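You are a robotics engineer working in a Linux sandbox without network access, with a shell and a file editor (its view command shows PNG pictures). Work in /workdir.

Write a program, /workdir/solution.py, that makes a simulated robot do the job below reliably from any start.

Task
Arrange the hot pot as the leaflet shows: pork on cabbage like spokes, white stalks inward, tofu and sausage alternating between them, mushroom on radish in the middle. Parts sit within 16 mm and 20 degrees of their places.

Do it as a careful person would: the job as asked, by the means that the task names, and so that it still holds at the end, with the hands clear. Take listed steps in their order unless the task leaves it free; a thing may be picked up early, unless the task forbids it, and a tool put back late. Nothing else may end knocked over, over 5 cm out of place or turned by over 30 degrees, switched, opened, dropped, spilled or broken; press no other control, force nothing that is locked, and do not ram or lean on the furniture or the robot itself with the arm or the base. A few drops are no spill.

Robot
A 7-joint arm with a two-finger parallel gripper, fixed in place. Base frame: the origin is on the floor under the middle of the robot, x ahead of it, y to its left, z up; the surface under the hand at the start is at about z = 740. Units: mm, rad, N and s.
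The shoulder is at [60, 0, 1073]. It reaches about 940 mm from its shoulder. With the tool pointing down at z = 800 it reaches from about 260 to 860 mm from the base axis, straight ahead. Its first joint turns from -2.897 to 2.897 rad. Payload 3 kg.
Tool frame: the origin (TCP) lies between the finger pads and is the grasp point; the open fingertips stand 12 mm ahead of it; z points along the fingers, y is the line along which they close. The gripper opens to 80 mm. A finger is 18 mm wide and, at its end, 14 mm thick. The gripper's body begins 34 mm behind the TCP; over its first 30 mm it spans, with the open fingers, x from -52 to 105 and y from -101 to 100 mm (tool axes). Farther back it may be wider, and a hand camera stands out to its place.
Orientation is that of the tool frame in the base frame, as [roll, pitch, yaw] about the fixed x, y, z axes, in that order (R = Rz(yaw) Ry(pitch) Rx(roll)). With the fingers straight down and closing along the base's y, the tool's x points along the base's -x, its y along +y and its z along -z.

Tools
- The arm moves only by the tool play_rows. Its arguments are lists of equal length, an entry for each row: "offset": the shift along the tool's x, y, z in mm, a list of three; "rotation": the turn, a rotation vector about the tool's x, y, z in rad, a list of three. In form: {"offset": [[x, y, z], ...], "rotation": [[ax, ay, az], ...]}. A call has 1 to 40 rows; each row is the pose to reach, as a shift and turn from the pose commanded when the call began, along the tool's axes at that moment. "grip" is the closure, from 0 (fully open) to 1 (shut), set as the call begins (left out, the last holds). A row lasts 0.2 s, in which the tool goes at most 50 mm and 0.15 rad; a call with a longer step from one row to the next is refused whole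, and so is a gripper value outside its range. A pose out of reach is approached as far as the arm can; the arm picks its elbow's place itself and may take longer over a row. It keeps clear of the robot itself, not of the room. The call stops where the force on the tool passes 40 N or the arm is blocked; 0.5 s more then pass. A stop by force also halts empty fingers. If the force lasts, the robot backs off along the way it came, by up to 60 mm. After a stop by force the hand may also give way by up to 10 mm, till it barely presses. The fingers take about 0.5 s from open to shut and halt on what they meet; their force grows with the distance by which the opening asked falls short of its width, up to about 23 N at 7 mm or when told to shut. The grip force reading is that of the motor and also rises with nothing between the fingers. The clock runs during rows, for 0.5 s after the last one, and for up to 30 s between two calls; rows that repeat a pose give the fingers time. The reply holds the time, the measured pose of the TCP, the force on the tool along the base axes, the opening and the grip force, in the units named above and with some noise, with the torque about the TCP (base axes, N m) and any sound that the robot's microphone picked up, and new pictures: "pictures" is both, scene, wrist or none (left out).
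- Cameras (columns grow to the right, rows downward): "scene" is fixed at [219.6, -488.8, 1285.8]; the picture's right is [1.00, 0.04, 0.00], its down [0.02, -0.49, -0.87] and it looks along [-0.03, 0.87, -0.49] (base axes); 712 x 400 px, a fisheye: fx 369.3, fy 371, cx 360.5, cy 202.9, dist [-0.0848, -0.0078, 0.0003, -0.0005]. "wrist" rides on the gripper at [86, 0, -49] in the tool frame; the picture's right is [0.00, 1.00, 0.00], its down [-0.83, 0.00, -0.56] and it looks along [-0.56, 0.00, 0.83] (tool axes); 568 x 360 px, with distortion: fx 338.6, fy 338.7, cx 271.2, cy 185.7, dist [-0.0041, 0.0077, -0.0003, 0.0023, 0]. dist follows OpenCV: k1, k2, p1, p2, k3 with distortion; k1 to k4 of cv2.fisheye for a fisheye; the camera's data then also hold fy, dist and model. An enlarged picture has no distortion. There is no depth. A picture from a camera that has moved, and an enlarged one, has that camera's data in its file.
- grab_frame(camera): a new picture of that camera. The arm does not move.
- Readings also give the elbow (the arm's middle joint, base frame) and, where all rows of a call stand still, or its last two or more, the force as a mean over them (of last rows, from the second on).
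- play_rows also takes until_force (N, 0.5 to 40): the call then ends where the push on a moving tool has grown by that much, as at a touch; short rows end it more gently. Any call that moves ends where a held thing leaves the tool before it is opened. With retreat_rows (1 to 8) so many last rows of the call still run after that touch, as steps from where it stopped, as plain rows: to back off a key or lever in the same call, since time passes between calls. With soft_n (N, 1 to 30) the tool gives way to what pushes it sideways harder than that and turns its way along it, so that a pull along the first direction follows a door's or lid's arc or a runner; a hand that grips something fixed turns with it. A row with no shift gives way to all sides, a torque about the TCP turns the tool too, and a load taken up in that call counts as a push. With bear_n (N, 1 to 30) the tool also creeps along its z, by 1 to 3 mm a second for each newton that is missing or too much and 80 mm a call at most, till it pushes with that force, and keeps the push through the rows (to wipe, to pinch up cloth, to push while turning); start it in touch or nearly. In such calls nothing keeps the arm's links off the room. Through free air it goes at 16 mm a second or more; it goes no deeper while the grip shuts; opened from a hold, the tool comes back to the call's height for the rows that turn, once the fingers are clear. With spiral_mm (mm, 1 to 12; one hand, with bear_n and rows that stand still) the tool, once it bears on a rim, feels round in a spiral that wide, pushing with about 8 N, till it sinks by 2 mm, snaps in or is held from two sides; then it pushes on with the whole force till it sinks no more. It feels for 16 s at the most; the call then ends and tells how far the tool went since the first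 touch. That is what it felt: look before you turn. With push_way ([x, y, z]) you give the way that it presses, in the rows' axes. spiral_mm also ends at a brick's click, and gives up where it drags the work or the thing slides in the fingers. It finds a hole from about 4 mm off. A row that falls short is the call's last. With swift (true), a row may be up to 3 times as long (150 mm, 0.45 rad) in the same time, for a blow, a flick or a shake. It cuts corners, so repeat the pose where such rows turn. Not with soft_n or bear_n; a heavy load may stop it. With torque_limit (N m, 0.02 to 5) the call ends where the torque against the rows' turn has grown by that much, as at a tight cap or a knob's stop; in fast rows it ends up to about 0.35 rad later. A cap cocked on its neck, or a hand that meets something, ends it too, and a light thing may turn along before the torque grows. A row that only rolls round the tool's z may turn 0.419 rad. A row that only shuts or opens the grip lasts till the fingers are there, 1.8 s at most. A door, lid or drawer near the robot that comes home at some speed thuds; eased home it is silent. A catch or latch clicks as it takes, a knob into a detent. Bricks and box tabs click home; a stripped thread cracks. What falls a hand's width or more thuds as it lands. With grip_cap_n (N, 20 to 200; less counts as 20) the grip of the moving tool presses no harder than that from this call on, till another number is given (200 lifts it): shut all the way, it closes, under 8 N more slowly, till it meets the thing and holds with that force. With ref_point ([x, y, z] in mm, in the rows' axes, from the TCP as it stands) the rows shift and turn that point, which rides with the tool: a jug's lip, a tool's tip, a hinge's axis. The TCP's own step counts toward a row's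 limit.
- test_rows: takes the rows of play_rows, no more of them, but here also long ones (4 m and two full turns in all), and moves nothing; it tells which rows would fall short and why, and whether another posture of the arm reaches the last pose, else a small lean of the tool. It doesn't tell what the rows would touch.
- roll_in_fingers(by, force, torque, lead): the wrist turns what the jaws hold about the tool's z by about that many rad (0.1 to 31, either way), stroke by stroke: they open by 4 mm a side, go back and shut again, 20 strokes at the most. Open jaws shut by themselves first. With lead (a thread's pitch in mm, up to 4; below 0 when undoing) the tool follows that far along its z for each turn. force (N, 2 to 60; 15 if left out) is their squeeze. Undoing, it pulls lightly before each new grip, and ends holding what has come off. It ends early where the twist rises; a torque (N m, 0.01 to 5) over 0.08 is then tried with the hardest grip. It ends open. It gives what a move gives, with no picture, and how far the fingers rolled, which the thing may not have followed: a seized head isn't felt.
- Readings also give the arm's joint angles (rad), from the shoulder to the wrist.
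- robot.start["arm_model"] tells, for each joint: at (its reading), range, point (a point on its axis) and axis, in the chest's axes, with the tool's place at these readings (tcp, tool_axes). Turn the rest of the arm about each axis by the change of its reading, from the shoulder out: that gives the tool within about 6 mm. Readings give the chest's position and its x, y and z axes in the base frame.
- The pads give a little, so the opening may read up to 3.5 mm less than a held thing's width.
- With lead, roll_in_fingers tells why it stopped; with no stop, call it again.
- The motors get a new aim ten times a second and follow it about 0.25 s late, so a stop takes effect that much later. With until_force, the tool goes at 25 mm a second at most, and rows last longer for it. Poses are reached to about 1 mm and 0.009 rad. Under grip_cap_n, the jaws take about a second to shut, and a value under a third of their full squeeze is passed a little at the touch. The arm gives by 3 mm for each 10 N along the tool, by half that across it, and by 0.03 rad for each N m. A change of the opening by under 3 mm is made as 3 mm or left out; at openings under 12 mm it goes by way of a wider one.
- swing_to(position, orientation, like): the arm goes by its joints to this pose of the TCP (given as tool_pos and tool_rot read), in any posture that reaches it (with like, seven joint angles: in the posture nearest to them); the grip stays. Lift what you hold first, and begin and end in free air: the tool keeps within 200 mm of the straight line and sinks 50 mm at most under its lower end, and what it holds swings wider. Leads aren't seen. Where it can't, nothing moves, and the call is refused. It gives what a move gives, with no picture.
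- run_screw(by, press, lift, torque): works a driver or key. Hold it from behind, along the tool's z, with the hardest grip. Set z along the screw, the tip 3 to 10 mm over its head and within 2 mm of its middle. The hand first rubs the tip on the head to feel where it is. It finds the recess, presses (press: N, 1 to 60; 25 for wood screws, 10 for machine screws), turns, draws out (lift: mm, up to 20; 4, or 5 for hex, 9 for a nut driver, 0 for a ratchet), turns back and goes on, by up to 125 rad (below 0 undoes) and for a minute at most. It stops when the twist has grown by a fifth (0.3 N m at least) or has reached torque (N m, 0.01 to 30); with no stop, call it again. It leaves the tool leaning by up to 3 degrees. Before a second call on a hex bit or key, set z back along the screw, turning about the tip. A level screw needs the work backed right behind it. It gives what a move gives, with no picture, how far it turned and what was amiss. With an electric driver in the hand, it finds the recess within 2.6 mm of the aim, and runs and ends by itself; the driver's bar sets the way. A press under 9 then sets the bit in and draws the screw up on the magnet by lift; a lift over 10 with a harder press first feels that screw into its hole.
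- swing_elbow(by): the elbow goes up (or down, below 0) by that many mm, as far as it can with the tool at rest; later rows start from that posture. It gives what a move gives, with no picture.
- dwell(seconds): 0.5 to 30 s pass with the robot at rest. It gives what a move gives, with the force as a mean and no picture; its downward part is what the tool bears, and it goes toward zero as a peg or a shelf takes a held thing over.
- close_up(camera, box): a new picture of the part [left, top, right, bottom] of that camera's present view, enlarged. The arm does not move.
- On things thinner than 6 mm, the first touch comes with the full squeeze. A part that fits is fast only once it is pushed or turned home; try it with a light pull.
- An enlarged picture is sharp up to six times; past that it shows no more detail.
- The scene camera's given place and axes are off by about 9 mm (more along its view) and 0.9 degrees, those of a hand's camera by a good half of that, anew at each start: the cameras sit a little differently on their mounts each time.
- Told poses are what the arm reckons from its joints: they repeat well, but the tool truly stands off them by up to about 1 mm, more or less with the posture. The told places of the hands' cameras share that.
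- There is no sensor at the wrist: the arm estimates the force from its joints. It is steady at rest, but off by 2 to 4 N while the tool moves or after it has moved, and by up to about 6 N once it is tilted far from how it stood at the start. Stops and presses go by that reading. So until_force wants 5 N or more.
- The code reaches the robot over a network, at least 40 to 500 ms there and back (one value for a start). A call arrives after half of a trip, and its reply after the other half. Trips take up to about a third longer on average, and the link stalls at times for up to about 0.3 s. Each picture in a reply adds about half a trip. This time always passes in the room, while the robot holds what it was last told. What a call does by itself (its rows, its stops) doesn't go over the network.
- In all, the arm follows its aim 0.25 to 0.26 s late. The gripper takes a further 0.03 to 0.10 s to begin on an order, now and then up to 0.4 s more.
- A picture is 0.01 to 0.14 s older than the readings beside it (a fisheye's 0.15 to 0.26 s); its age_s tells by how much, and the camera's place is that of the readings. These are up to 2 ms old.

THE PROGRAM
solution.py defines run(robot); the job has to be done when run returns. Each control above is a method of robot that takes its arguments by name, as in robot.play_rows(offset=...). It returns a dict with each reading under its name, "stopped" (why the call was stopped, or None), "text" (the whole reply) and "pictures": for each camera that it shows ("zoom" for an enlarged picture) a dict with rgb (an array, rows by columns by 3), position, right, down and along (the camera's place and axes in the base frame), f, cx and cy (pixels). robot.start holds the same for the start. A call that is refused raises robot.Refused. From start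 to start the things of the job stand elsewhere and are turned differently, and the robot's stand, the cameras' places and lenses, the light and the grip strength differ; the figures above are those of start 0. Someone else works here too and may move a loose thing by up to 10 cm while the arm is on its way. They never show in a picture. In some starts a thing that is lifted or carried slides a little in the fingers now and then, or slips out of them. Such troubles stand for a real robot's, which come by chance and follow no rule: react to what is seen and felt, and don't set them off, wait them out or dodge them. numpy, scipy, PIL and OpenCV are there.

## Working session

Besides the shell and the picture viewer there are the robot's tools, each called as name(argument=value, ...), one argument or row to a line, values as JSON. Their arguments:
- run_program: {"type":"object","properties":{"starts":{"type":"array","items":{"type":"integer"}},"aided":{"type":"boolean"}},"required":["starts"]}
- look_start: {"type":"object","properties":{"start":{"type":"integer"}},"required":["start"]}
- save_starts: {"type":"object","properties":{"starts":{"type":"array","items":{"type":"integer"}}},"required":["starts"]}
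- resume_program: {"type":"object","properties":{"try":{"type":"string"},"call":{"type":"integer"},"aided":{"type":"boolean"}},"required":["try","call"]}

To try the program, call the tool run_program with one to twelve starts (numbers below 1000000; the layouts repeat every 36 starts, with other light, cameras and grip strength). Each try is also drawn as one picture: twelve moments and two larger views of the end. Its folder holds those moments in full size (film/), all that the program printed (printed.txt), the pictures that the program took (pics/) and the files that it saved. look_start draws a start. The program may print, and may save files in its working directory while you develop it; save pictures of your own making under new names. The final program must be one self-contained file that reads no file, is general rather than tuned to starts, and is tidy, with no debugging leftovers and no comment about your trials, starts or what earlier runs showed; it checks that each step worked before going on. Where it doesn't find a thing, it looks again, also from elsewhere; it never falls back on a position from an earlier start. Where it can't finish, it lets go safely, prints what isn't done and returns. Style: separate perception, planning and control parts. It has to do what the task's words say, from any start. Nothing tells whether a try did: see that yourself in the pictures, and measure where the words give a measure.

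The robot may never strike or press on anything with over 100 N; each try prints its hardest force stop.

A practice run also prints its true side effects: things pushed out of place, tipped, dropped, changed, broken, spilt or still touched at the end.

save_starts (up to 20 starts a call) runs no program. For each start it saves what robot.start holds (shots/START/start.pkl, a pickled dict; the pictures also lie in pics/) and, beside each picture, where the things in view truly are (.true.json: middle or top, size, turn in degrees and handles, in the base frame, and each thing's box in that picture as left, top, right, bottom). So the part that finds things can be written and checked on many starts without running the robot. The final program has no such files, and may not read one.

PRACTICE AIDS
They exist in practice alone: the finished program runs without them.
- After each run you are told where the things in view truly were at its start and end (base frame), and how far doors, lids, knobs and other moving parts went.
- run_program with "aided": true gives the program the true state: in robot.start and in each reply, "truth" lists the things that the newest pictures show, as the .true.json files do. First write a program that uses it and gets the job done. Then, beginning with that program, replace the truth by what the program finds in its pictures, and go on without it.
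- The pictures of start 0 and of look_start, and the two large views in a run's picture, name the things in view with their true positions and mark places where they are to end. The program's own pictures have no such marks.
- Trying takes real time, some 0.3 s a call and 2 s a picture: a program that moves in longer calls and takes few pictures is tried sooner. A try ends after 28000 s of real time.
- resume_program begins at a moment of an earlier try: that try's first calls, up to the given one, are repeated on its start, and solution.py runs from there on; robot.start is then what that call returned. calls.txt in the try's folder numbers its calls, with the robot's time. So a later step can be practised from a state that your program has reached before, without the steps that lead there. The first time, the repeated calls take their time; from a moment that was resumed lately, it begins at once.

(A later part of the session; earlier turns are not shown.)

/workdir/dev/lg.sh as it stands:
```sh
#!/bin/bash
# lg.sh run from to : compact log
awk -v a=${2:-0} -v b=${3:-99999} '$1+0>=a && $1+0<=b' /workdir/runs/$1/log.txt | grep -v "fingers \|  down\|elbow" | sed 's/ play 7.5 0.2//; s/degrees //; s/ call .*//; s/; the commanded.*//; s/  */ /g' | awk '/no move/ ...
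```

```bash
cd /workdir; grep -n "DRAW\|drag\|LOOSEN" runs/03[456]_*/log.txt | sed 's/runs\///; s/log.txt:[0-9]*://; s/  */ /g' | cut -c1-170
```

```text
034_start51/1189.9 LOOSEN por(908,204,756 y-92 t87 q0.73) 0
034_start51/1218.7 drag [-43.3 25. 0. ] [-17.3 10. 0. ] [-18. 10.5 -8.2] F [1.7, -1.2, -0.7]
034_start51/1220.0 DRAW True por(908,204,756 y-92 t87 q0.73) [-43.3 25. 0. ]
034_start72/ 396.9 LOOSEN cab(580,188,760 y-2 t0 q0.95) 0
034_start72/ 429.5 drag [-43.3 -25. 0. ] [-43.3 -25. 0. ] [-41.6 -24.9 -0.6] F [1.0, 1.8, 5.1]
034_start72/ 431.0 DRAW True cab(580,188,760 y-2 t0 q0.95) [-43.3 -25. 0. ]
035_start109/ 954.6 LOOSEN por(719,10,759 y-44 t24 q0.70) 0
035_start109/ 977.7 drag [-15. 0. 0.] [-0. 0. 0.] [ 0.5 0.2 -8. ] F [-0.3, -0.5, 2.5]
035_start109/ 979.0 DRAW True por(719,10,759 y-44 t24 q0.70) [-15. 0. 0.]
035_start109/ 995.2 LOOSEN por(725,4,756 y-42 t19 q0.69) 1
035_start109/1017.0 drag [-15. 0. 0.] [-15. 0. 0.] [-13.7 -0.2 -4.8] F [1.0, -0.6, 4.4]
035_start109/1018.6 DRAW True por(725,4,756 y-42 t19 q0.69) [-15. 0. 0.]
035_start109/1033.5 LOOSEN por(714,0,758 y-41 t23 q0.68) 2
035_start109/1056.7 drag [-15. 0. 0.] [-15. 0. 0.] [-14.1 0.1 -7.7] F [1.3, -0.1, 4.4]
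035_start109/1058.3 DRAW True por(714,0,758 y-41 t23 q0.68) [-15. 0. 0.]
035_start109/1073.0 LOOSEN por(709,-6,758 y-40 t23 q0.69) 3
035_start109/1096.6 drag [-15. 0. 0.] [-15. 0. 0.] [-14.6 0.4 -6.8] F [0.4, -0.8, 1.9]
035_start109/1098.0 DRAW True por(709,-6,758 y-40 t23 q0.69) [-15. 0. 0.]
035_start110/1134.2 LOOSEN por(576,255,758 y143 t0 q0.86) 0
035_start110/1173.4 drag [ 25. -43.3 0. ] [ 27.5 -47.6 0. ] [ 27.6 -46.2 -1.7] F [-0.1, -1.1, 8.0]
035_start110/1175.1 DRAW True por(576,255,758 y143 t0 q0.86) [ 25. -43.3 0. ]
035_start123/1081.2 LOOSEN por(899,138,757 y134 t24 q0.85) 0
035_start123/1118.3 drag [-26. -15. 0.] [-30.3 -17.5 0. ] [-29.8 -17.3 -7.8] F [2.4, 4.0, 4.7]
035_start123/1119.9 DRAW True por(899,138,757 y134 t24 q0.85) [-26. -15. 0.]
035_start124/ 526.0 LOOSEN sau(616,-643,750 y-72 t0 q0.76) 0
035_start124/ 550.8 drag [ 0. 50. 0.] [0. 0. 0.] [-0.8 0.1 -8.3] F [1.4, 0.1, 1.2]
035_start124/ 552.4 DRAW True sau(616,-643,750 y-72 t0 q0.76) [ 0. 50. 0.]
035_start124/ 579.9 LOOSEN sau(632,-736,750 y-149 t0 q0.60) 0
035_start124/ 579.9 DRAW False sau(632,-736,750 y-149 t0 q0.60) [-43.3 25. 0. ]
035_start124/ 579.9 DRAW False sau(632,-736,750 y-149 t0 q0.60) [ 0. 50. 0.]
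035_start124/ 579.9 DRAW False sau(632,-736,750 y-149 t0 q0.60) [-15. 26. 0.]
035_start124/ 579.9 DRAW False sau(632,-736,750 y-149 t0 q0.60) [-26. 15. 0.]
035_start124/ 579.9 DRAW False sau(632,-736,750 y-149 t0 q0.60) [-50. 0. 0.]
035_start124/ 579.9 DRAW False sau(632,-736,750 y-149 t0 q0.60) [ 0. 30. 0.]
035_start124/ 579.9 DRAW False sau(632,-736,750 y-149 t0 q0.60) [-30. 0. 0.]
035_start124/ 579.9 DRAW False sau(632,-736,750 y-149 t0 q0.60) [-7.5 13. 0. ]
035_start124/ 579.9 DRAW False sau(632,-736,750 y-149 t0 q0.60) [-13. 7.5 0. ]
035_start124/ 579.9 DRAW False sau(632,-736,750 y-149 t0 q0.60) [ 0. 15. 0.]
035_start124/ 579.9 DRAW False sau(632,-736,750 y-149 t0 q0.60) [-43.3 25. 0. ]
035_start124/ 579.9 DRAW False sau(632,-736,750 y-149 t0 q0.60) [ 0. 50. 0.]
035_start124/ 579.9 DRAW False sau(632,-736,750 y-149 t0 q0.60) [-15. 26. 0.]
035_start124/ 579.9 DRAW False sau(632,-736,750 y-149 t0 q0.60) [-26. 15. 0.]
035_start124/ 579.9 DRAW False sau(632,-736,750 y-149 t0 q0.60) [-50. 0. 0.]
035_start124/ 579.9 DRAW False sau(632,-736,750 y-149 t0 q0.60) [ 0. 30. 0.]
035_start124/ 579.9 DRAW False sau(632,-736,750 y-149 t0 q0.60) [-30. 0. 0.]
035_start124/ 579.9 DRAW False sau(632,-736,750 y-149 t0 q0.60) [-7.5 13. 0. ]
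035_start124/ 579.9 DRAW False sau(632,-736,750 y-149 t0 q0.60) [-13. 7.5 0. ]
035_start124/ 579.9 DRAW False sau(632,-736,750 y-149 t0 q0.60) [ 0. 15. 0.]
035_start124/ 579.9 DRAW False sau(632,-736,750 y-149 t0 q0.60) [25. 43.3 0. ]
035_start124/ 579.9 DRAW False sau(632,-736,750 y-149 t0 q0.60) [-15. 0. 0.]
035_start124/ 579.9 DRAW False sau(632,-736,750 y-149 t0 q0.60) [15. 26. 0.]
035_start124/ 579.9 DRAW False sau(632,-736,750 y-149 t0 q0.60) [ 7.5 13. 0. ]
035_start124/ 621.7 LOOSEN sau(632,-735,750 y-168 t0 q0.60) 4
035_start124/ 621.7 DRAW False sau(632,-735,750 y-168 t0 q0.60) [-43.3 25. 0. ]
035_start124/ 621.7 DRAW False sau(632,-735,750 y-168 t0 q0.60) [ 0. 50. 0.]
035_start124/ 621.7 DRAW False sau(632,-735,750 y-168 t0 q0.60) [-15. 26. 0.]
035_start124/ 621.7 DRAW False sau(632,-735,750 y-168 t0 q0.60) [-26. 15. 0.]
035_start124/ 621.7 DRAW False sau(632,-735,750 y-168 t0 q0.60) [-50. 0. 0.]
035_start124/ 621.7 DRAW False sau(632,-735,750 y-168 t0 q0.60) [ 0. 30. 0.]
035_start124/ 621.7 DRAW False sau(632,-735,750 y-168 t0 q0.60) [-30. 0. 0.]
035_start124/ 621.7 DRAW False sau(632,-735,750 y-168 t0 q0.60) [-7.5 13. 0. ]
035_start124/ 621.7 DRAW False sau(632,-735,750 y-168 t0 q0.60) [-13. 7.5 0. ]
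035_start124/ 621.7 DRAW False sau(632,-735,750 y-168 t0 q0.60) [ 0. 15. 0.]
035_start124/ 621.7 DRAW False sau(632,-735,750 y-168 t0 q0.60) [-43.3 25. 0. ]
035_start124/ 621.7 DRAW False sau(632,-735,750 y-168 t0 q0.60) [ 0. 50. 0.]
035_start124/ 621.7 DRAW False sau(632,-735,750 y-168 t0 q0.60) [-15. 26. 0.]
035_start124/ 621.7 DRAW False sau(632,-735,750 y-168 t0 q0.60) [-26. 15. 0.]
035_start124/ 621.7 DRAW False sau(632,-735,750 y-168 t0 q0.60) [-50. 0. 0.]
035_start124/ 621.7 DRAW False sau(632,-735,750 y-168 t0 q0.60) [ 0. 30. 0.]
035_start124/ 621.7 DRAW False sau(632,-735,750 y-168 t0 q0.60) [-30. 0. 0.]
035_start124/ 621.7 DRAW False sau(632,-735,750 y-168 t0 q0.60) [-7.5 13. 0. ]
035_start124/ 621.7 DRAW False sau(632,-735,750 y-168 t0 q0.60) [-13. 7.5 0. ]
035_start124/ 621.7 DRAW False sau(632,-735,750 y-168 t0 q0.60) [ 0. 15. 0.]
035_start124/ 621.7 DRAW False sau(632,-735,750 y-168 t0 q0.60) [25. 43.3 0. ]
035_start124/ 621.7 DRAW False sau(632,-735,750 y-168 t0 q0.60) [-15. 0. 0.]
035_start124/ 621.7 DRAW False sau(632,-735,750 y-168 t0 q0.60) [15. 26. 0.]
035_start124/ 621.7 DRAW False sau(632,-735,750 y-168 t0 q0.60) [ 7.5 13. 0. ]
035_start124/ 648.8 LOOSEN sau(632,-736,750 y110 t0 q0.61) 8
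035_start124/ 648.8 DRAW False sau(632,-736,750 y110 t0 q0.61) [-43.3 25. 0. ]
035_start124/ 648.8 DRAW False sau(632,-736,750 y110 t0 q0.61) [ 0. 50. 0.]
035_start124/ 648.8 DRAW False sau(632,-736,750 y110 t0 q0.61) [-15. 26. 0.]
035_start124/ 648.8 DRAW False sau(632,-736,750 y110 t0 q0.61) [-26. 15. 0.]
035_start124/ 648.8 DRAW False sau(632,-736,750 y110 t0 q0.61) [-50. 0. 0.]
035_start124/ 648.8 DRAW False sau(632,-736,750 y110 t0 q0.61) [ 0. 30. 0.]
035_start124/ 648.8 DRAW False sau(632,-736,750 y110 t0 q0.61) [-30. 0. 0.]
035_start124/ 648.8 DRAW False sau(632,-736,750 y110 t0 q0.61) [-7.5 13. 0. ]
035_start124/ 648.8 DRAW False sau(632,-736,750 y110 t0 q0.61) [-13. 7.5 0. ]
035_start124/ 648.8 DRAW False sau(632,-736,750 y110 t0 q0.61) [ 0. 15. 0.]
035_start124/ 648.8 DRAW False sau(632,-736,750 y110 t0 q0.61) [25. 43.3 0. ]
035_start124/ 648.8 DRAW False sau(632,-736,750 y110 t0 q0.61) [-15. 0. 0.]
035_start124/ 648.8 DRAW False sau(632,-736,750 y110 t0 q0.61) [15. 26. 0.]
035_start124/ 648.8 DRAW False sau(632,-736,750 y110 t0 q0.61) [ 7.5 13. 0. ]
035_start124/ 669.1 LOOSEN sau(632,-736,750 y-91 t0 q0.58) 12
035_start124/ 669.1 DRAW False sau(632,-736,750 y-91 t0 q0.58) [-43.3 25. 0. ]
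035_start124/ 669.1 DRAW False sau(632,-736,750 y-91 t0 q0.58) [ 0. 50. 0.]
035_start124/ 669.1 DRAW False sau(632,-736,750 y-91 t0 q0.58) [-15. 26. 0.]
035_start124/ 669.1 DRAW False sau(632,-736,750 y-91 t0 q0.58) [-26. 15. 0.]
035_start124/ 669.1 DRAW False sau(632,-736,750 y-91 t0 q0.58) [-50. 0. 0.]
035_start124/ 669.1 DRAW False sau(632,-736,750 y-91 t0 q0.58) [ 0. 30. 0.]
035_start124/ 669.1 DRAW False sau(632,-736,750 y-91 t0 q0.58) [-30. 0. 0.]
035_start124/ 669.1 DRAW False sau(632,-736,750 y-91 t0 q0.58) [-7.5 13. 0. ]
035_start124/ 669.1 DRAW False sau(632,-736,750 y-91 t0 q0.58) [-13. 7.5 0. ]
035_start124/ 669.1 DRAW False sau(632,-736,750 y-91 t0 q0.58) [ 0. 15. 0.]
035_start124/ 669.1 DRAW False sau(632,-736,750 y-91 t0 q0.58) [-43.3 25. 0. ]
035_start124/ 669.1 DRAW False sau(632,-736,750 y-91 t0 q0.58) [ 0. 50. 0.]
035_start124/ 669.1 DRAW False sau(632,-736,750 y-91 t0 q0.58) [-15. 26. 0.]
035_start124/ 669.1 DRAW False sau(632,-736,750 y-91 t0 q0.58) [-26. 15. 0.]
035_start124/ 669.1 DRAW False sau(632,-736,750 y-91 t0 q0.58) [-50. 0. 0.]
035_start124/ 669.1 DRAW False sau(632,-736,750 y-91 t0 q0.58) [ 0. 30. 0.]
035_start124/ 669.1 DRAW False sau(632,-736,750 y-91 t0 q0.58) [-30. 0. 0.]
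035_start124/ 669.1 DRAW False sau(632,-736,750 y-91 t0 q0.58) [-7.5 13. 0. ]
035_start124/ 669.1 DRAW False sau(632,-736,750 y-91 t0 q0.58) [-13. 7.5 0. ]
035_start124/ 669.1 DRAW False sau(632,-736,750 y-91 t0 q0.58) [ 0. 15. 0.]
035_start124/ 669.1 DRAW False sau(632,-736,750 y-91 t0 q0.58) [25. 43.3 0. ]
035_start124/ 669.1 DRAW False sau(632,-736,750 y-91 t0 q0.58) [-15. 0. 0.]
035_start124/ 669.1 DRAW False sau(632,-736,750 y-91 t0 q0.58) [15. 26. 0.]
035_start124/ 669.1 DRAW False sau(632,-736,750 y-91 t0 q0.58) [ 7.5 13. 0. ]
035_start124/ 889.3 LOOSEN sau(631,-736,750 y102 t0 q0.63) 16
035_start124/ 889.3 DRAW False sau(631,-736,750 y102 t0 q0.63) [-43.3 25. 0. ]
035_start124/ 889.3 DRAW False sau(631,-736,750 y102 t0 q0.63) [ 0. 50. 0.]
035_start124/ 889.3 DRAW False sau(631,-736,750 y102 t0 q0.63) [-15. 26. 0.]
035_start124/ 889.3 DRAW False sau(631,-736,750 y102 t0 q0.63) [-26. 15. 0.]
035_start124/ 889.3 DRAW False sau(631,-736,750 y102 t0 q0.63) [-50. 0. 0.]
035_start124/ 889.3 DRAW False sau(631,-736,750 y102 t0 q0.63) [ 0. 30. 0.]
035_start124/ 889.3 DRAW False sau(631,-736,750 y102 t0 q0.63) [-30. 0. 0.]
035_start124/ 889.3 DRAW False sau(631,-736,750 y102 t0 q0.63) [-7.5 13. 0. ]
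035_start124/ 889.3 DRAW False sau(631,-736,750 y102 t0 q0.63) [-13. 7.5 0. ]
035_start124/ 889.3 DRAW False sau(631,-736,750 y102 t0 q0.63) [ 0. 15. 0.]
035_start124/ 889.3 DRAW False sau(631,-736,750 y102 t0 q0.63) [-43.3 25. 0. ]
035_start124/ 889.3 DRAW False sau(631,-736,750 y102 t0 q0.63) [ 0. 50. 0.]
035_start124/ 889.3 DRAW False sau(631,-736,750 y102 t0 q0.63) [-15. 26. 0.]
035_start124/ 889.3 DRAW False sau(631,-736,750 y102 t0 q0.63) [-26. 15. 0.]
035_start124/ 889.3 DRAW False sau(631,-736,750 y102 t0 q0.63) [-50. 0. 0.]
035_start124/ 889.3 DRAW False sau(631,-736,750 y102 t0 q0.63) [ 0. 30. 0.]
035_start124/ 889.3 DRAW False sau(631,-736,750 y102 t0 q0.63) [-30. 0. 0.]
035_start124/ 889.3 DRAW False sau(631,-736,750 y102 t0 q0.63) [-7.5 13. 0. ]
035_start124/ 889.3 DRAW False sau(631,-736,750 y102 t0 q0.63) [-13. 7.5 0. ]
035_start124/ 889.3 DRAW False sau(631,-736,750 y102 t0 q0.63) [ 0. 15. 0.]
035_start124/ 889.3 DRAW False sau(631,-736,750 y102 t0 q0.63) [25. 43.3 0. ]
035_start124/ 889.3 DRAW False sau(631,-736,750 y102 t0 q0.63) [-15. 0. 0.]
035_start124/ 889.3 DRAW False sau(631,-736,750 y102 t0 q0.63) [15. 26. 0.]
035_start124/ 889.3 DRAW False sau(631,-736,750 y102 t0 q0.63) [ 7.5 13. 0. ]
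035_start124/ 922.7 LOOSEN sau(632,-736,750 y127 t0 q0.61) 20
035_start124/ 922.7 DRAW False sau(632,-736,750 y127 t0 q0.61) [-25. 43.3 0. ]
035_start124/ 922.7 DRAW False sau(632,-736,750 y127 t0 q0.61) [-43.3 25. 0. ]
035_start124/ 922.7 DRAW False sau(632,-736,750 y127 t0 q0.61) [ 0. 50. 0.]
035_start124/ 922.7 DRAW False sau(632,-736,750 y127 t0 q0.61) [-15. 26. 0.]
035_start124/ 922.7 DRAW False sau(632,-736,750 y127 t0 q0.61) [-26. 15. 0.]
035_start124/ 922.7 DRAW False sau(632,-736,750 y127 t0 q0.61) [-50. 0. 0.]
035_start124/ 922.7 DRAW False sau(632,-736,750 y127 t0 q0.61) [ 0. 30. 0.]
035_start124/ 922.7 DRAW False sau(632,-736,750 y127 t0 q0.61) [-30. 0. 0.]
035_start124/ 922.7 DRAW False sau(632,-736,750 y127 t0 q0.61) [-7.5 13. 0. ]
035_start124/ 922.7 DRAW False sau(632,-736,750 y127 t0 q0.61) [-13. 7.5 0. ]
035_start124/ 922.7 DRAW False sau(632,-736,750 y127 t0 q0.61) [ 0. 15. 0.]
035_start124/ 922.7 DRAW False sau(632,-736,750 y127 t0 q0.61) [25. 43.3 0. ]
035_start124/ 922.7 DRAW False sau(632,-736,750 y127 t0 q0.61) [-15. 0. 0.]
035_start124/ 922.7 DRAW False sau(632,-736,750 y127 t0 q0.61) [15. 26. 0.]
035_start124/ 922.7 DRAW False sau(632,-736,750 y127 t0 q0.61) [ 7.5 13. 0. ]
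035_start124/ 945.1 LOOSEN sau(631,-736,750 y-36 t0 q0.63) 24
035_start124/ 945.1 DRAW False sau(631,-736,750 y-36 t0 q0.63) [-43.3 25. 0. ]
035_start124/ 945.1 DRAW False sau(631,-736,750 y-36 t0 q0.63) [ 0. 50. 0.]
035_start124/ 945.1 DRAW False sau(631,-736,750 y-36 t0 q0.63) [-15. 26. 0.]
035_start124/ 945.1 DRAW False sau(631,-736,750 y-36 t0 q0.63) [-26. 15. 0.]
035_start124/ 945.1 DRAW False sau(631,-736,750 y-36 t0 q0.63) [-50. 0. 0.]
035_start124/ 945.1 DRAW False sau(631,-736,750 y-36 t0 q0.63) [ 0. 30. 0.]
035_start124/ 945.1 DRAW False sau(631,-736,750 y-36 t0 q0.63) [-30. 0. 0.]
035_start124/ 945.1 DRAW False sau(631,-736,750 y-36 t0 q0.63) [-7.5 13. 0. ]
035_start124/ 945.1 DRAW False sau(631,-736,750 y-36 t0 q0.63) [-13. 7.5 0. ]
035_start124/ 945.1 DRAW False sau(631,-736,750 y-36 t0 q0.63) [ 0. 15. 0.]
035_start124/ 945.1 DRAW False sau(631,-736,750 y-36 t0 q0.63) [-43.3 25. 0. ]
035_start124/ 945.1 DRAW False sau(631,-736,750 y-36 t0 q0.63) [ 0. 50. 0.]
035_start124/ 945.1 DRAW False sau(631,-736,750 y-36 t0 q0.63) [-15. 26. 0.]
035_start124/ 945.1 DRAW False sau(631,-736,750 y-36 t0 q0.63) [-26. 15. 0.]
035_start124/ 945.1 DRAW False sau(631,-736,750 y-36 t0 q0.63) [-50. 0. 0.]
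035_start124/ 945.1 DRAW False sau(631,-736,750 y-36 t0 q0.63) [ 0. 30. 0.]
035_start124/ 945.1 DRAW False sau(631,-736,750 y-36 t0 q0.63) [-30. 0. 0.]
035_start124/ 945.1 DRAW False sau(631,-736,750 y-36 t0 q0.63) [-7.5 13. 0. ]
035_start124/ 945.1 DRAW False sau(631,-736,750 y-36 t0 q0.63) [-13. 7.5 0. ]
035_start124/ 945.1 DRAW False sau(631,-736,750 y-36 t0 q0.63) [ 0. 15. 0.]
035_start124/ 945.1 DRAW False sau(631,-736,750 y-36 t0 q0.63) [25. 43.3 0. ]
035_start124/ 945.1 DRAW False sau(631,-736,750 y-36 t0 q0.63) [-15. 0. 0.]
035_start124/ 945.1 DRAW False sau(631,-736,750 y-36 t0 q0.63) [15. 26. 0.]
035_start124/ 945.1 DRAW False sau(631,-736,750 y-36 t0 q0.63) [ 7.5 13. 0. ]
035_start124/ 975.7 LOOSEN sau(632,-736,750 y-35 t0 q0.61) 28
035_start124/ 975.7 DRAW False sau(632,-736,750 y-35 t0 q0.61) [-43.3 25. 0. ]
035_start124/ 975.7 DRAW False sau(632,-736,750 y-35 t0 q0.61) [ 0. 50. 0.]
035_start124/ 975.7 DRAW False sau(632,-736,750 y-35 t0 q0.61) [-15. 26. 0.]
035_start124/ 975.7 DRAW False sau(632,-736,750 y-35 t0 q0.61) [-26. 15. 0.]
035_start124/ 975.7 DRAW False sau(632,-736,750 y-35 t0 q0.61) [-50. 0. 0.]
035_start124/ 975.7 DRAW False sau(632,-736,750 y-35 t0 q0.61) [ 0. 30. 0.]
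035_start124/ 975.7 DRAW False sau(632,-736,750 y-35 t0 q0.61) [-30. 0. 0.]
035_start124/ 975.7 DRAW False sau(632,-736,750 y-35 t0 q0.61) [-7.5 13. 0. ]
035_start124/ 975.7 DRAW False sau(632,-736,750 y-35 t0 q0.61) [-13. 7.5 0. ]
035_start124/ 975.7 DRAW False sau(632,-736,750 y-35 t0 q0.61) [ 0. 15. 0.]
035_start124/ 975.7 DRAW False sau(632,-736,750 y-35 t0 q0.61) [-43.3 25. 0. ]
035_start124/ 975.7 DRAW False sau(632,-736,750 y-35 t0 q0.61) [ 0. 50. 0.]
035_start124/ 975.7 DRAW False sau(632,-736,750 y-35 t0 q0.61) [-15. 26. 0.]
< truncated lines 198-224 >
... sau(631,-736,750 y89 t0 q0.61) 36
035_start124/1027.0 DRAW False sau(631,-736,750 y89 t0 q0.61) [-43.3 25. 0. ]
035_start124/1027.0 DRAW False sau(631,-736,750 y89 t0 q0.61) [ 0. 50. 0.]
035_start124/1027.0 DRAW False sau(631,-736,750 y89 t0 q0.61) [-15. 26. 0.]
035_start124/1027.0 DRAW False sau(631,-736,750 y89 t0 q0.61) [-26. 15. 0.]
035_start124/1027.0 DRAW False sau(631,-736,750 y89 t0 q0.61) [-50. 0. 0.]
035_start124/1027.0 DRAW False sau(631,-736,750 y89 t0 q0.61) [ 0. 30. 0.]
035_start124/1027.0 DRAW False sau(631,-736,750 y89 t0 q0.61) [-30. 0. 0.]
035_start124/1027.0 DRAW False sau(631,-736,750 y89 t0 q0.61) [-7.5 13. 0. ]
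035_start124/1027.0 DRAW False sau(631,-736,750 y89 t0 q0.61) [-13. 7.5 0. ]
035_start124/1027.0 DRAW False sau(631,-736,750 y89 t0 q0.61) [ 0. 15. 0.]
035_start124/1027.0 DRAW False sau(631,-736,750 y89 t0 q0.61) [-43.3 25. 0. ]
035_start124/1027.0 DRAW False sau(631,-736,750 y89 t0 q0.61) [ 0. 50. 0.]
035_start124/1027.0 DRAW False sau(631,-736,750 y89 t0 q0.61) [-15. 26. 0.]
035_start124/1027.0 DRAW False sau(631,-736,750 y89 t0 q0.61) [-26. 15. 0.]
035_start124/1027.0 DRAW False sau(631,-736,750 y89 t0 q0.61) [-50. 0. 0.]
035_start124/1027.0 DRAW False sau(631,-736,750 y89 t0 q0.61) [ 0. 30. 0.]
035_start124/1027.0 DRAW False sau(631,-736,750 y89 t0 q0.61) [-30. 0. 0.]
035_start124/1027.0 DRAW False sau(631,-736,750 y89 t0 q0.61) [-7.5 13. 0. ]
035_start124/1027.0 DRAW False sau(631,-736,750 y89 t0 q0.61) [-13. 7.5 0. ]
035_start124/1027.0 DRAW False sau(631,-736,750 y89 t0 q0.61) [ 0. 15. 0.]
035_start124/1027.0 DRAW False sau(631,-736,750 y89 t0 q0.61) [25. 43.3 0. ]
035_start124/1027.0 DRAW False sau(631,-736,750 y89 t0 q0.61) [-15. 0. 0.]
035_start124/1027.0 DRAW False sau(631,-736,750 y89 t0 q0.61) [15. 26. 0.]
035_start124/1027.0 DRAW False sau(631,-736,750 y89 t0 q0.61) [ 7.5 13. 0. ]
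035_start124/1058.1 LOOSEN sau(631,-736,750 y92 t0 q0.63) 40
035_start124/1058.1 DRAW False sau(631,-736,750 y92 t0 q0.63) [-43.3 25. 0. ]
035_start124/1058.1 DRAW False sau(631,-736,750 y92 t0 q0.63) [ 0. 50. 0.]
035_start124/1058.1 DRAW False sau(631,-736,750 y92 t0 q0.63) [-15. 26. 0.]
035_start124/1058.1 DRAW False sau(631,-736,750 y92 t0 q0.63) [-26. 15. 0.]
035_start124/1058.1 DRAW False sau(631,-736,750 y92 t0 q0.63) [-50. 0. 0.]
035_start124/1058.1 DRAW False sau(631,-736,750 y92 t0 q0.63) [ 0. 30. 0.]
035_start124/1058.1 DRAW False sau(631,-736,750 y92 t0 q0.63) [-30. 0. 0.]
035_start124/1058.1 DRAW False sau(631,-736,750 y92 t0 q0.63) [-7.5 13. 0. ]
035_start124/1058.1 DRAW False sau(631,-736,750 y92 t0 q0.63) [-13. 7.5 0. ]
035_start124/1058.1 DRAW False sau(631,-736,750 y92 t0 q0.63) [ 0. 15. 0.]
035_start124/1058.1 DRAW False sau(631,-736,750 y92 t0 q0.63) [-43.3 25. 0. ]
035_start124/1058.1 DRAW False sau(631,-736,750 y92 t0 q0.63) [ 0. 50. 0.]
035_start124/1058.1 DRAW False sau(631,-736,750 y92 t0 q0.63) [-15. 26. 0.]
035_start124/1058.1 DRAW False sau(631,-736,750 y92 t0 q0.63) [-26. 15. 0.]
035_start124/1058.1 DRAW False sau(631,-736,750 y92 t0 q0.63) [-50. 0. 0.]
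035_start124/1058.1 DRAW False sau(631,-736,750 y92 t0 q0.63) [ 0. 30. 0.]
035_start124/1058.1 DRAW False sau(631,-736,750 y92 t0 q0.63) [-30. 0. 0.]
035_start124/1058.1 DRAW False sau(631,-736,750 y92 t0 q0.63) [-7.5 13. 0. ]
035_start124/1058.1 DRAW False sau(631,-736,750 y92 t0 q0.63) [-13. 7.5 0. ]
035_start124/1058.1 DRAW False sau(631,-736,750 y92 t0 q0.63) [ 0. 15. 0.]
035_start124/1058.1 DRAW False sau(631,-736,750 y92 t0 q0.63) [25. 43.3 0. ]
035_start124/1058.1 DRAW False sau(631,-736,750 y92 t0 q0.63) [-15. 0. 0.]
035_start124/1058.1 DRAW False sau(631,-736,750 y92 t0 q0.63) [15. 26. 0.]
035_start124/1058.1 DRAW False sau(631,-736,750 y92 t0 q0.63) [ 7.5 13. 0. ]
035_start124/1087.9 LOOSEN sau(631,-736,750 y-24 t0 q0.62) 44
035_start124/1087.9 DRAW False sau(631,-736,750 y-24 t0 q0.62) [-43.3 25. 0. ]
035_start124/1087.9 DRAW False sau(631,-736,750 y-24 t0 q0.62) [ 0. 50. 0.]
035_start124/1087.9 DRAW False sau(631,-736,750 y-24 t0 q0.62) [-15. 26. 0.]
035_start124/1087.9 DRAW False sau(631,-736,750 y-24 t0 q0.62) [-26. 15. 0.]
035_start124/1087.9 DRAW False sau(631,-736,750 y-24 t0 q0.62) [-50. 0. 0.]
035_start124/1087.9 DRAW False sau(631,-736,750 y-24 t0 q0.62) [ 0. 30. 0.]
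035_start124/1087.9 DRAW False sau(631,-736,750 y-24 t0 q0.62) [-30. 0. 0.]
035_start124/1087.9 DRAW False sau(631,-736,750 y-24 t0 q0.62) [-7.5 13. 0. ]
035_start124/1087.9 DRAW False sau(631,-736,750 y-24 t0 q0.62) [-13. 7.5 0. ]
035_start124/1087.9 DRAW False sau(631,-736,750 y-24 t0 q0.62) [ 0. 15. 0.]
035_start124/1087.9 DRAW False sau(631,-736,750 y-24 t0 q0.62) [25. 43.3 0. ]
035_start124/1087.9 DRAW False sau(631,-736,750 y-24 t0 q0.62) [-15. 0. 0.]
035_start124/1087.9 DRAW False sau(631,-736,750 y-24 t0 q0.62) [15. 26. 0.]
035_start124/1087.9 DRAW False sau(631,-736,750 y-24 t0 q0.62) [ 7.5 13. 0. ]
035_start124/1104.4 LOOSEN sau(631,-736,750 y-21 t0 q0.63) 48
035_start124/1104.4 DRAW False sau(631,-736,750 y-21 t0 q0.63) [-43.3 25. 0. ]
035_start124/1104.4 DRAW False sau(631,-736,750 y-21 t0 q0.63) [ 0. 50. 0.]
035_start124/1104.4 DRAW False sau(631,-736,750 y-21 t0 q0.63) [-15. 26. 0.]
035_start124/1104.4 DRAW False sau(631,-736,750 y-21 t0 q0.63) [-26. 15. 0.]
035_start124/1104.4 DRAW False sau(631,-736,750 y-21 t0 q0.63) [-50. 0. 0.]
035_start124/1104.4 DRAW False sau(631,-736,750 y-21 t0 q0.63) [ 0. 30. 0.]
035_start124/1104.4 DRAW False sau(631,-736,750 y-21 t0 q0.63) [-30. 0. 0.]
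035_start124/1104.4 DRAW False sau(631,-736,750 y-21 t0 q0.63) [-7.5 13. 0. ]
035_start124/1104.4 DRAW False sau(631,-736,750 y-21 t0 q0.63) [-13. 7.5 0. ]
035_start124/1104.4 DRAW False sau(631,-736,750 y-21 t0 q0.63) [ 0. 15. 0.]
035_start124/1104.4 DRAW False sau(631,-736,750 y-21 t0 q0.63) [-43.3 25. 0. ]
035_start124/1104.4 DRAW False sau(631,-736,750 y-21 t0 q0.63) [ 0. 50. 0.]
035_start124/1104.4 DRAW False sau(631,-736,750 y-21 t0 q0.63) [-15. 26. 0.]
035_start124/1104.4 DRAW False sau(631,-736,750 y-21 t0 q0.63) [-26. 15. 0.]
035_start124/1104.4 DRAW False sau(631,-736,750 y-21 t0 q0.63) [-50. 0. 0.]
035_start124/1104.4 DRAW False sau(631,-736,750 y-21 t0 q0.63) [ 0. 30. 0.]
035_start124/1104.4 DRAW False sau(631,-736,750 y-21 t0 q0.63) [-30. 0. 0.]
035_start124/1104.4 DRAW False sau(631,-736,750 y-21 t0 q0.63) [-7.5 13. 0. ]
035_start124/1104.4 DRAW False sau(631,-736,750 y-21 t0 q0.63) [-13. 7.5 0. ]
035_start124/1104.4 DRAW False sau(631,-736,750 y-21 t0 q0.63) [ 0. 15. 0.]
035_start124/1104.4 DRAW False sau(631,-736,750 y-21 t0 q0.63) [25. 43.3 0. ]
035_start124/1104.4 DRAW False sau(631,-736,750 y-21 t0 q0.63) [-15. 0. 0.]
035_start124/1104.4 DRAW False sau(631,-736,750 y-21 t0 q0.63) [15. 26. 0.]
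035_start124/1104.4 DRAW False sau(631,-736,750 y-21 t0 q0.63) [ 7.5 13. 0. ]
035_start124/1129.2 LOOSEN sau(631,-736,750 y-123 t0 q0.61) 52
035_start124/1129.2 DRAW False sau(631,-736,750 y-123 t0 q0.61) [-43.3 25. 0. ]
035_start124/1129.2 DRAW False sau(631,-736,750 y-123 t0 q0.61) [ 0. 50. 0.]
035_start124/1129.2 DRAW False sau(631,-736,750 y-123 t0 q0.61) [-15. 26. 0.]
035_start124/1129.2 DRAW False sau(631,-736,750 y-123 t0 q0.61) [-26. 15. 0.]
035_start124/1129.2 DRAW False sau(631,-736,750 y-123 t0 q0.61) [-50. 0. 0.]
035_start124/1129.2 DRAW False sau(631,-736,750 y-123 t0 q0.61) [ 0. 30. 0.]
035_start124/1129.2 DRAW False sau(631,-736,750 y-123 t0 q0.61) [-30. 0. 0.]
035_start124/1129.2 DRAW False sau(631,-736,750 y-123 t0 q0.61) [-7.5 13. 0. ]
035_start124/1129.2 DRAW False sau(631,-736,750 y-123 t0 q0.61) [-13. 7.5 0. ]
035_start124/1129.2 DRAW False sau(631,-736,750 y-123 t0 q0.61) [ 0. 15. 0.]
035_start124/1129.2 DRAW False sau(631,-736,750 y-123 t0 q0.61) [-43.3 25. 0. ]
035_start124/1129.2 DRAW False sau(631,-736,750 y-123 t0 q0.61) [ 0. 50. 0.]
035_start124/1129.2 DRAW False sau(631,-736,750 y-123 t0 q0.61) [-15. 26. 0.]
035_start124/1129.2 DRAW False sau(631,-736,750 y-123 t0 q0.61) [-26. 15. 0.]
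035_start124/1129.2 DRAW False sau(631,-736,750 y-123 t0 q0.61) [-50. 0. 0.]
035_start124/1129.2 DRAW False sau(631,-736,750 y-123 t0 q0.61) [ 0. 30. 0.]
035_start124/1129.2 DRAW False sau(631,-736,750 y-123 t0 q0.61) [-30. 0. 0.]
035_start124/1129.2 DRAW False sau(631,-736,750 y-123 t0 q0.61) [-7.5 13. 0. ]
035_start124/1129.2 DRAW False sau(631,-736,750 y-123 t0 q0.61) [-13. 7.5 0. ]
035_start124/1129.2 DRAW False sau(631,-736,750 y-123 t0 q0.61) [ 0. 15. 0.]
035_start124/1129.2 DRAW False sau(631,-736,750 y-123 t0 q0.61) [25. 43.3 0. ]
035_start124/1129.2 DRAW False sau(631,-736,750 y-123 t0 q0.61) [-15. 0. 0.]
035_start124/1129.2 DRAW False sau(631,-736,750 y-123 t0 q0.61) [15. 26. 0.]
035_start124/1129.2 DRAW False sau(631,-736,750 y-123 t0 q0.61) [ 7.5 13. 0. ]
035_start124/1153.4 LOOSEN sau(631,-735,750 y-125 t0 q0.63) 56
035_start124/1153.4 DRAW False sau(631,-735,750 y-125 t0 q0.63) [-43.3 25. 0. ]
035_start124/1153.4 DRAW False sau(631,-735,750 y-125 t0 q0.63) [ 0. 50. 0.]
035_start124/1153.4 DRAW False sau(631,-735,750 y-125 t0 q0.63) [-15. 26. 0.]
035_start124/1153.4 DRAW False sau(631,-735,750 y-125 t0 q0.63) [-26. 15. 0.]
035_start124/1153.4 DRAW False sau(631,-735,750 y-125 t0 q0.63) [-50. 0. 0.]
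035_start124/1153.4 DRAW False sau(631,-735,750 y-125 t0 q0.63) [ 0. 30. 0.]
035_start124/1153.4 DRAW False sau(631,-735,750 y-125 t0 q0.63) [-30. 0. 0.]
035_start124/1153.4 DRAW False sau(631,-735,750 y-125 t0 q0.63) [-7.5 13. 0. ]
035_start124/1153.4 DRAW False sau(631,-735,750 y-125 t0 q0.63) [-13. 7.5 0. ]
035_start124/1153.4 DRAW False sau(631,-735,750 y-125 t0 q0.63) [ 0. 15. 0.]
035_start124/1153.4 DRAW False sau(631,-735,750 y-125 t0 q0.63) [25. 43.3 0. ]
035_start124/1153.4 DRAW False sau(631,-735,750 y-125 t0 q0.63) [-15. 0. 0.]
035_start124/1153.4 DRAW False sau(631,-735,750 y-125 t0 q0.63) [15. 26. 0.]
035_start124/1153.4 DRAW False sau(631,-735,750 y-125 t0 q0.63) [ 7.5 13. 0. ]
035_start124/1172.1 LOOSEN sau(632,-736,750 y-36 t0 q0.61) 60
035_start124/1172.1 DRAW False sau(632,-736,750 y-36 t0 q0.61) [-25. 43.3 0. ]
035_start124/1172.1 DRAW False sau(632,-736,750 y-36 t0 q0.61) [-43.3 25. 0. ]
035_start124/1172.1 DRAW False sau(632,-736,750 y-36 t0 q0.61) [ 0. 50. 0.]
035_start124/1172.1 DRAW False sau(632,-736,750 y-36 t0 q0.61) [-15. 26. 0.]
035_start124/1172.1 DRAW False sau(632,-736,750 y-36 t0 q0.61) [-26. 15. 0.]
035_start124/1172.1 DRAW False sau(632,-736,750 y-36 t0 q0.61) [-50. 0. 0.]
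035_start124/1172.1 DRAW False sau(632,-736,750 y-36 t0 q0.61) [ 0. 30. 0.]
035_start124/1172.1 DRAW False sau(632,-736,750 y-36 t0 q0.61) [-30. 0. 0.]
035_start124/1172.1 DRAW False sau(632,-736,750 y-36 t0 q0.61) [-7.5 13. 0. ]
035_start124/1172.1 DRAW False sau(632,-736,750 y-36 t0 q0.61) [-13. 7.5 0. ]
035_start124/1172.1 DRAW False sau(632,-736,750 y-36 t0 q0.61) [-25. 43.3 0. ]
035_start124/1172.1 DRAW False sau(632,-736,750 y-36 t0 q0.61) [-43.3 25. 0. ]
035_start124/1172.1 DRAW False sau(632,-736,750 y-36 t0 q0.61) [ 0. 50. 0.]
035_start124/1172.1 DRAW False sau(632,-736,750 y-36 t0 q0.61) [-15. 26. 0.]
035_start124/1172.1 DRAW False sau(632,-736,750 y-36 t0 q0.61) [-26. 15. 0.]
035_start124/1172.1 DRAW False sau(632,-736,750 y-36 t0 q0.61) [-50. 0. 0.]
035_start124/1172.1 DRAW False sau(632,-736,750 y-36 t0 q0.61) [ 0. 30. 0.]
035_start124/1172.1 DRAW False sau(632,-736,750 y-36 t0 q0.61) [-30. 0. 0.]
035_start124/1172.1 DRAW False sau(632,-736,750 y-36 t0 q0.61) [-7.5 13. 0. ]
035_start124/1172.1 DRAW False sau(632,-736,750 y-36 t0 q0.61) [-13. 7.5 0. ]
035_start124/1172.1 DRAW False sau(632,-736,750 y-36 t0 q0.61) [ 0. 15. 0.]
035_start124/1172.1 DRAW False sau(632,-736,750 y-36 t0 q0.61) [25. 43.3 0. ]
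035_start124/1172.1 DRAW False sau(632,-736,750 y-36 t0 q0.61) [-15. 0. 0.]
035_start124/1172.1 DRAW False sau(632,-736,750 y-36 t0 q0.61) [15. 26. 0.]
035_start124/1172.1 DRAW False sau(632,-736,750 y-36 t0 q0.61) [ 7.5 13. 0. ]
035_start124/1196.9 LOOSEN sau(632,-736,750 y-33 t0 q0.63) 64
035_start124/1196.9 DRAW False sau(632,-736,750 y-33 t0 q0.63) [-43.3 25. 0. ]
035_start124/1196.9 DRAW False sau(632,-736,750 y-33 t0 q0.63) [ 0. 50. 0.]
035_start124/1196.9 DRAW False sau(632,-736,750 y-33 t0 q0.63) [-15. 26. 0.]
035_start124/1196.9 DRAW False sau(632,-736,750 y-33 t0 q0.63) [-26. 15. 0.]
035_start124/1196.9 DRAW False sau(632,-736,750 y-33 t0 q0.63) [-50. 0. 0.]
035_start124/1196.9 DRAW False sau(632,-736,750 y-33 t0 q0.63) [ 0. 30. 0.]
035_start124/1196.9 DRAW False sau(632,-736,750 y-33 t0 q0.63) [-30. 0. 0.]
035_start124/1196.9 DRAW False sau(632,-736,750 y-33 t0 q0.63) [-7.5 13. 0. ]
035_start124/1196.9 DRAW False sau(632,-736,750 y-33 t0 q0.63) [-13. 7.5 0. ]
035_start124/1196.9 DRAW False sau(632,-736,750 y-33 t0 q0.63) [ 0. 15. 0.]
035_start124/1196.9 DRAW False sau(632,-736,750 y-33 t0 q0.63) [-43.3 25. 0. ]
035_start124/1196.9 DRAW False sau(632,-736,750 y-33 t0 q0.63) [ 0. 50. 0.]
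035_start124/1196.9 DRAW False sau(632,-736,750 y-33 t0 q0.63) [-15. 26. 0.]
035_start124/1196.9 DRAW False sau(632,-736,750 y-33 t0 q0.63) [-26. 15. 0.]
035_start124/1196.9 DRAW False sau(632,-736,750 y-33 t0 q0.63) [-50. 0. 0.]
035_start124/1196.9 DRAW False sau(632,-736,750 y-33 t0 q0.63) [ 0. 30. 0.]
035_start124/1196.9 DRAW False sau(632,-736,750 y-33 t0 q0.63) [-30. 0. 0.]
035_start124/1196.9 DRAW False sau(632,-736,750 y-33 t0 q0.63) [-7.5 13. 0. ]
035_start124/1196.9 DRAW False sau(632,-736,750 y-33 t0 q0.63) [-13. 7.5 0. ]
035_start124/1196.9 DRAW False sau(632,-736,750 y-33 t0 q0.63) [ 0. 15. 0.]
035_start124/1196.9 DRAW False sau(632,-736,750 y-33 t0 q0.63) [25. 43.3 0. ]
035_start124/1196.9 DRAW False sau(632,-736,750 y-33 t0 q0.63) [-15. 0. 0.]
035_start124/1196.9 DRAW False sau(632,-736,750 y-33 t0 q0.63) [15. 26. 0.]
035_start124/1196.9 DRAW False sau(632,-736,750 y-33 t0 q0.63) [ 7.5 13. 0. ]
036_start145/ 389.5 LOOSEN cab(147,839,748 y175 t0 q0.99) 0
036_start145/ 419.6 drag [ -0. -50. 0.] [ -0. -40. 0.] [ -0.3 -40.3 -8.3] F [-1.2, 0.5, -0.7]
036_start145/ 421.2 DRAW True cab(147,839,748 y175 t0 q0.99) [ -0. -50. 0.]
036_start145/ 439.7 LOOSEN cab(147,824,748 y177 t0 q1.01) 1
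036_start145/ 472.9 drag [-25. -43.3 0. ] [-25. -43.3 0. ] [-23.2 -42.9 0.2] F [0.2, 2.1, 4.7]
036_start145/ 474.5 DRAW True cab(147,824,748 y177 t0 q1.01) [-25. -43.3 0. ]
036_start145/1121.6 LOOSEN por(718,10,758 y-45 t24 q0.77) 0
036_start145/1143.3 drag [-13. -7.5 0. ] [-0. -0. 0.] [ 0.1 -0.5 -8.1] F [-1.1, -1.0, 0.8]
036_start145/1144.7 DRAW True por(718,10,758 y-45 t24 q0.77) [-13. -7.5 0. ]
036_start145/1162.8 LOOSEN por(725,5,756 y-44 t19 q0.78) 1
036_start145/1188.7 drag [ 0. 15. 0.] [ 0. 15. 0.] [ 0.7 13.8 -4.7] F [-0.3, -4.9, 4.9]
036_start145/1190.2 DRAW True por(725,5,756 y-44 t19 q0.78) [ 0. 15. 0.]
036_start145/1205.9 LOOSEN por(729,16,759 y-42 t29 q0.75) 2
036_start145/1232.1 drag [25. 43.3 0. ] [0. 0. 0.] [-0.6 -0. -8.5] F [-1.2, 0.8, 2.3]
036_start145/1233.6 DRAW True por(729,16,759 y-42 t29 q0.75) [25. 43.3 0. ]
036_start145/1249.3 LOOSEN por(731,14,756 y-44 t19 q0.80) 3
```

```bash
cd /workdir; cat dev/pl.py; cat dev/rl.py; W=200 dev/lg.sh 036_start145 1060 1300
```

```text
# replay the pork choices of runs offline: best lengthwise vs crosswise
from rl import *
import re
from multiprocessing import Pool
def cases(pat):
    for d in sorted(glob.glob('runs/'+pat)):
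        L=open(d+'/log.txt').read().split('\n');place=None
        for i,l in enumerate(L):
            m=re.search(r'FILL (\w+) at (\d+)',l)
            if m: place=(m.group(1),int(m.group(2)))
            elif 'FILL' in l: place=None
            if ' move' in l and ' g [' in l and place and place[0]=='pork':
                prev=[x for x in L[max(0,i-6):i] if re.search(r'\*por\(',x)]
                if not prev: continue
                n=int(re.search(r'look \[\d+, (\d+)\]',prev[-1]).group(1))
                c=[float(x) for x in re.search(r'\*por\((\S+?),(\S+?),(\S+?) ',prev[-1]).groups()]
                g=[float(x) for x in re.search(r'g \[(.*?)\]',l).group(1).split()]
                yield d[5:],float(l.split()[0]),n+1,place[1],c,g,'ASIDE' in l
_R={}
def setup(c):
    d,t,n,deg,cen,g,aside=c
    if d not in _R: _R.clear();_R[d]=Run(d)
    R=_R[d];ps=R.at(n);S=R.S
    p=min([q for q in ps if q.kind is PORK],key=lambda q:np.linalg.norm(q.centre-cen))
    place=[x for x in PLACES if x.kind is PORK and x.degrees==deg][0]
    base=min([q for q in ps if q.kind is CABBAGE],key=lambda q:np.linalg.norm(q.centre-place.base.pose(S.pot)[:3,3]))
    PL=Planner(S);return R,S,PL,p,place,PL.goal_at(place,base)
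def job(c):
    R,S,PL,p,place,goal=setup(c);oth=S.besides(p);d=np.degrees
    G=Grasps(p,goal.lie);out=f'{c[0][9:]} {c[1]:.0f} @{c[3]} t{d(p.tilt):.0f} r{apart(p.centre,SHOULDER):.0f} g{c[5][0]:.0f}'
    picks=p.pose@G.hands;hov=raised(picks,CARRY_Z,G.way)
    for ax in(0,1):
        k=np.nonzero((G.axis==ax)&(G.cost<1e3))[0];st=strain(picks[k])+strain(hov[k]);ex,op=PL.picks(p,G,k,oth)
        tot=G.cost[k]+st+ex;o=np.argsort(tot)[:40];best=None;puts={}
        for j in o:
            if not np.isfinite(tot[j]): break
            f=G.family[k[j]]
            if f not in puts: puts[f]=PL.rough_put(PORK,G.hands[k[j]],G.width[k[j]]+5,goal,oth)[0]
            if best is None or tot[j]+puts[f]<best[0]: best=(tot[j]+puts[f],G.cost[k[j]],st[j],ex[j],puts[f],d(np.linalg.norm(lean_of(picks[k[j]]))))
        out+=' | '+('none' if best is None else '%.0f= g%.0f st%.0f pick%.0f put%.0f lean%.0f'%best)
    return out
if __name__=='__main__':
    C=[c for c in cases(sys.argv[1]) if abs(c[5][0])>5 or len(sys.argv)>2]
    with Pool(2) as pool:
        for o in pool.imap(job,C): print(o,flush=True)
from lib import *
K={k.name:k for k in KINDS}
class Run:
    def __init__(s,d):
        d=sorted(glob.glob('/workdir/runs/'+d))[-1];s.d=d;s.D=D=pickle.load(open(d+'/log.pkl','rb'));s.L=D['views']
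        s.P=Palette.__new__(Palette);s.P.__dict__=D['palette'];s.S=Scene(D['scene']['pot'],{});s.S.__dict__.update(D['scene']);s.F=Finder(s.S,s.P)
    def view(s,n):
        l=s.L[n];v=View(dict(l['pic'],rgb=cv2.imdecode(l['jpg'],1)),l['tool'],l['gap']);v.correct(s.D['mount']);v.mask_fingers();return v
    def at(s,n):
        s.S.pieces=[Piece(K[k],T.copy(),q,c) for k,T,q,c in (s.L[n]['pieces'] or [] if n<len(s.L) else s.D['end'])];return s.S.pieces
    def drawn(s,n,m=None):
        v=s.view(n);im=v.rgb.copy()
        for p in s.at(n if m is None else m): draw(im,v,p.kind.solid,p.pose)
        cv2.putText(im,str(n),(5,20),0,.6,(0,0,255),2);return im
1096.6 look [139, 140] *por(397,277,768 y-103 t0 q0.92)d3
1096.6 FILL pork at 0 try 0
1107.5 look [141, 142] *por(719,10,760 y-44 t30 q0.77)d2
   nomove x1
1113.0 FILL pork at 0 try 1
1121.6 look [143, 144] *por(718,10,758 y-45 t24 q0.77)d2
   nomove x2
1121.6 LOOSEN por(718,10,758 y-45 t24 q0.77) 0
1143.3 drag [-13. -7.5 0. ] [-0. -0. 0.] [ 0.1 -0.5 -8.1] F [-1.1, -1.0, 0.8]
1144.7 DRAW True por(718,10,758 y-45 t24 q0.77) [-13. -7.5 0. ]
1150.9 look [145, 146] *por(725,5,757 y-44 t26 q0.78)d8
1150.9 FILL pork at 0 try 2
1162.8 look [147, 148] *por(725,5,756 y-44 t19 q0.78)d2
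   nomove x2
1162.8 LOOSEN por(725,5,756 y-44 t19 q0.78) 1
1188.7 drag [ 0. 15. 0.] [ 0. 15. 0.] [ 0.7 13.8 -4.7] F [-0.3, -4.9, 4.9]
1190.2 DRAW True por(725,5,756 y-44 t19 q0.78) [ 0. 15. 0.]
1196.3 look [149, 150] *por(729,16,758 y-44 t28 q0.82)d6
1196.3 FILL pork at 0 try 3
1205.9 look [151, 152] *por(729,16,759 y-42 t29 q0.75)d1
   nomove x2
1205.9 LOOSEN por(729,16,759 y-42 t29 q0.75) 2
1232.1 drag [25. 43.3 0. ] [0. 0. 0.] [-0.6 -0. -8.5] F [-1.2, 0.8, 2.3]
1233.6 DRAW True por(729,16,759 y-42 t29 q0.75) [25. 43.3 0. ]
1241.1 look [153, 154] *por(731,14,756 y-44 t21 q0.74)d4
1241.1 FILL pork at 0 try 4
1249.3 look [155, 156] *por(731,14,756 y-44 t19 q0.80)d0
   nomove x2
1249.3 LOOSEN por(731,14,756 y-44 t19 q0.80) 3
1249.3 FILL pork at 0 try 5
1259.7 look [157, 158] *por(731,13,756 y-43 t20 q0.78)d0
1259.7 move g [-18.6 0. 9.4] op 46 lean 6/13 tw 1.6/0.9 to [480.4 297.4 770.3] r 661
1281.5 IN HAND 160 None 0.0
1282.6 SETBACK check_load the pork has slipped out
1288.9 look [161, 162] -por(481,298,770 y-46 t2 q0.78)
1288.9 SEARCH ['pork']
```

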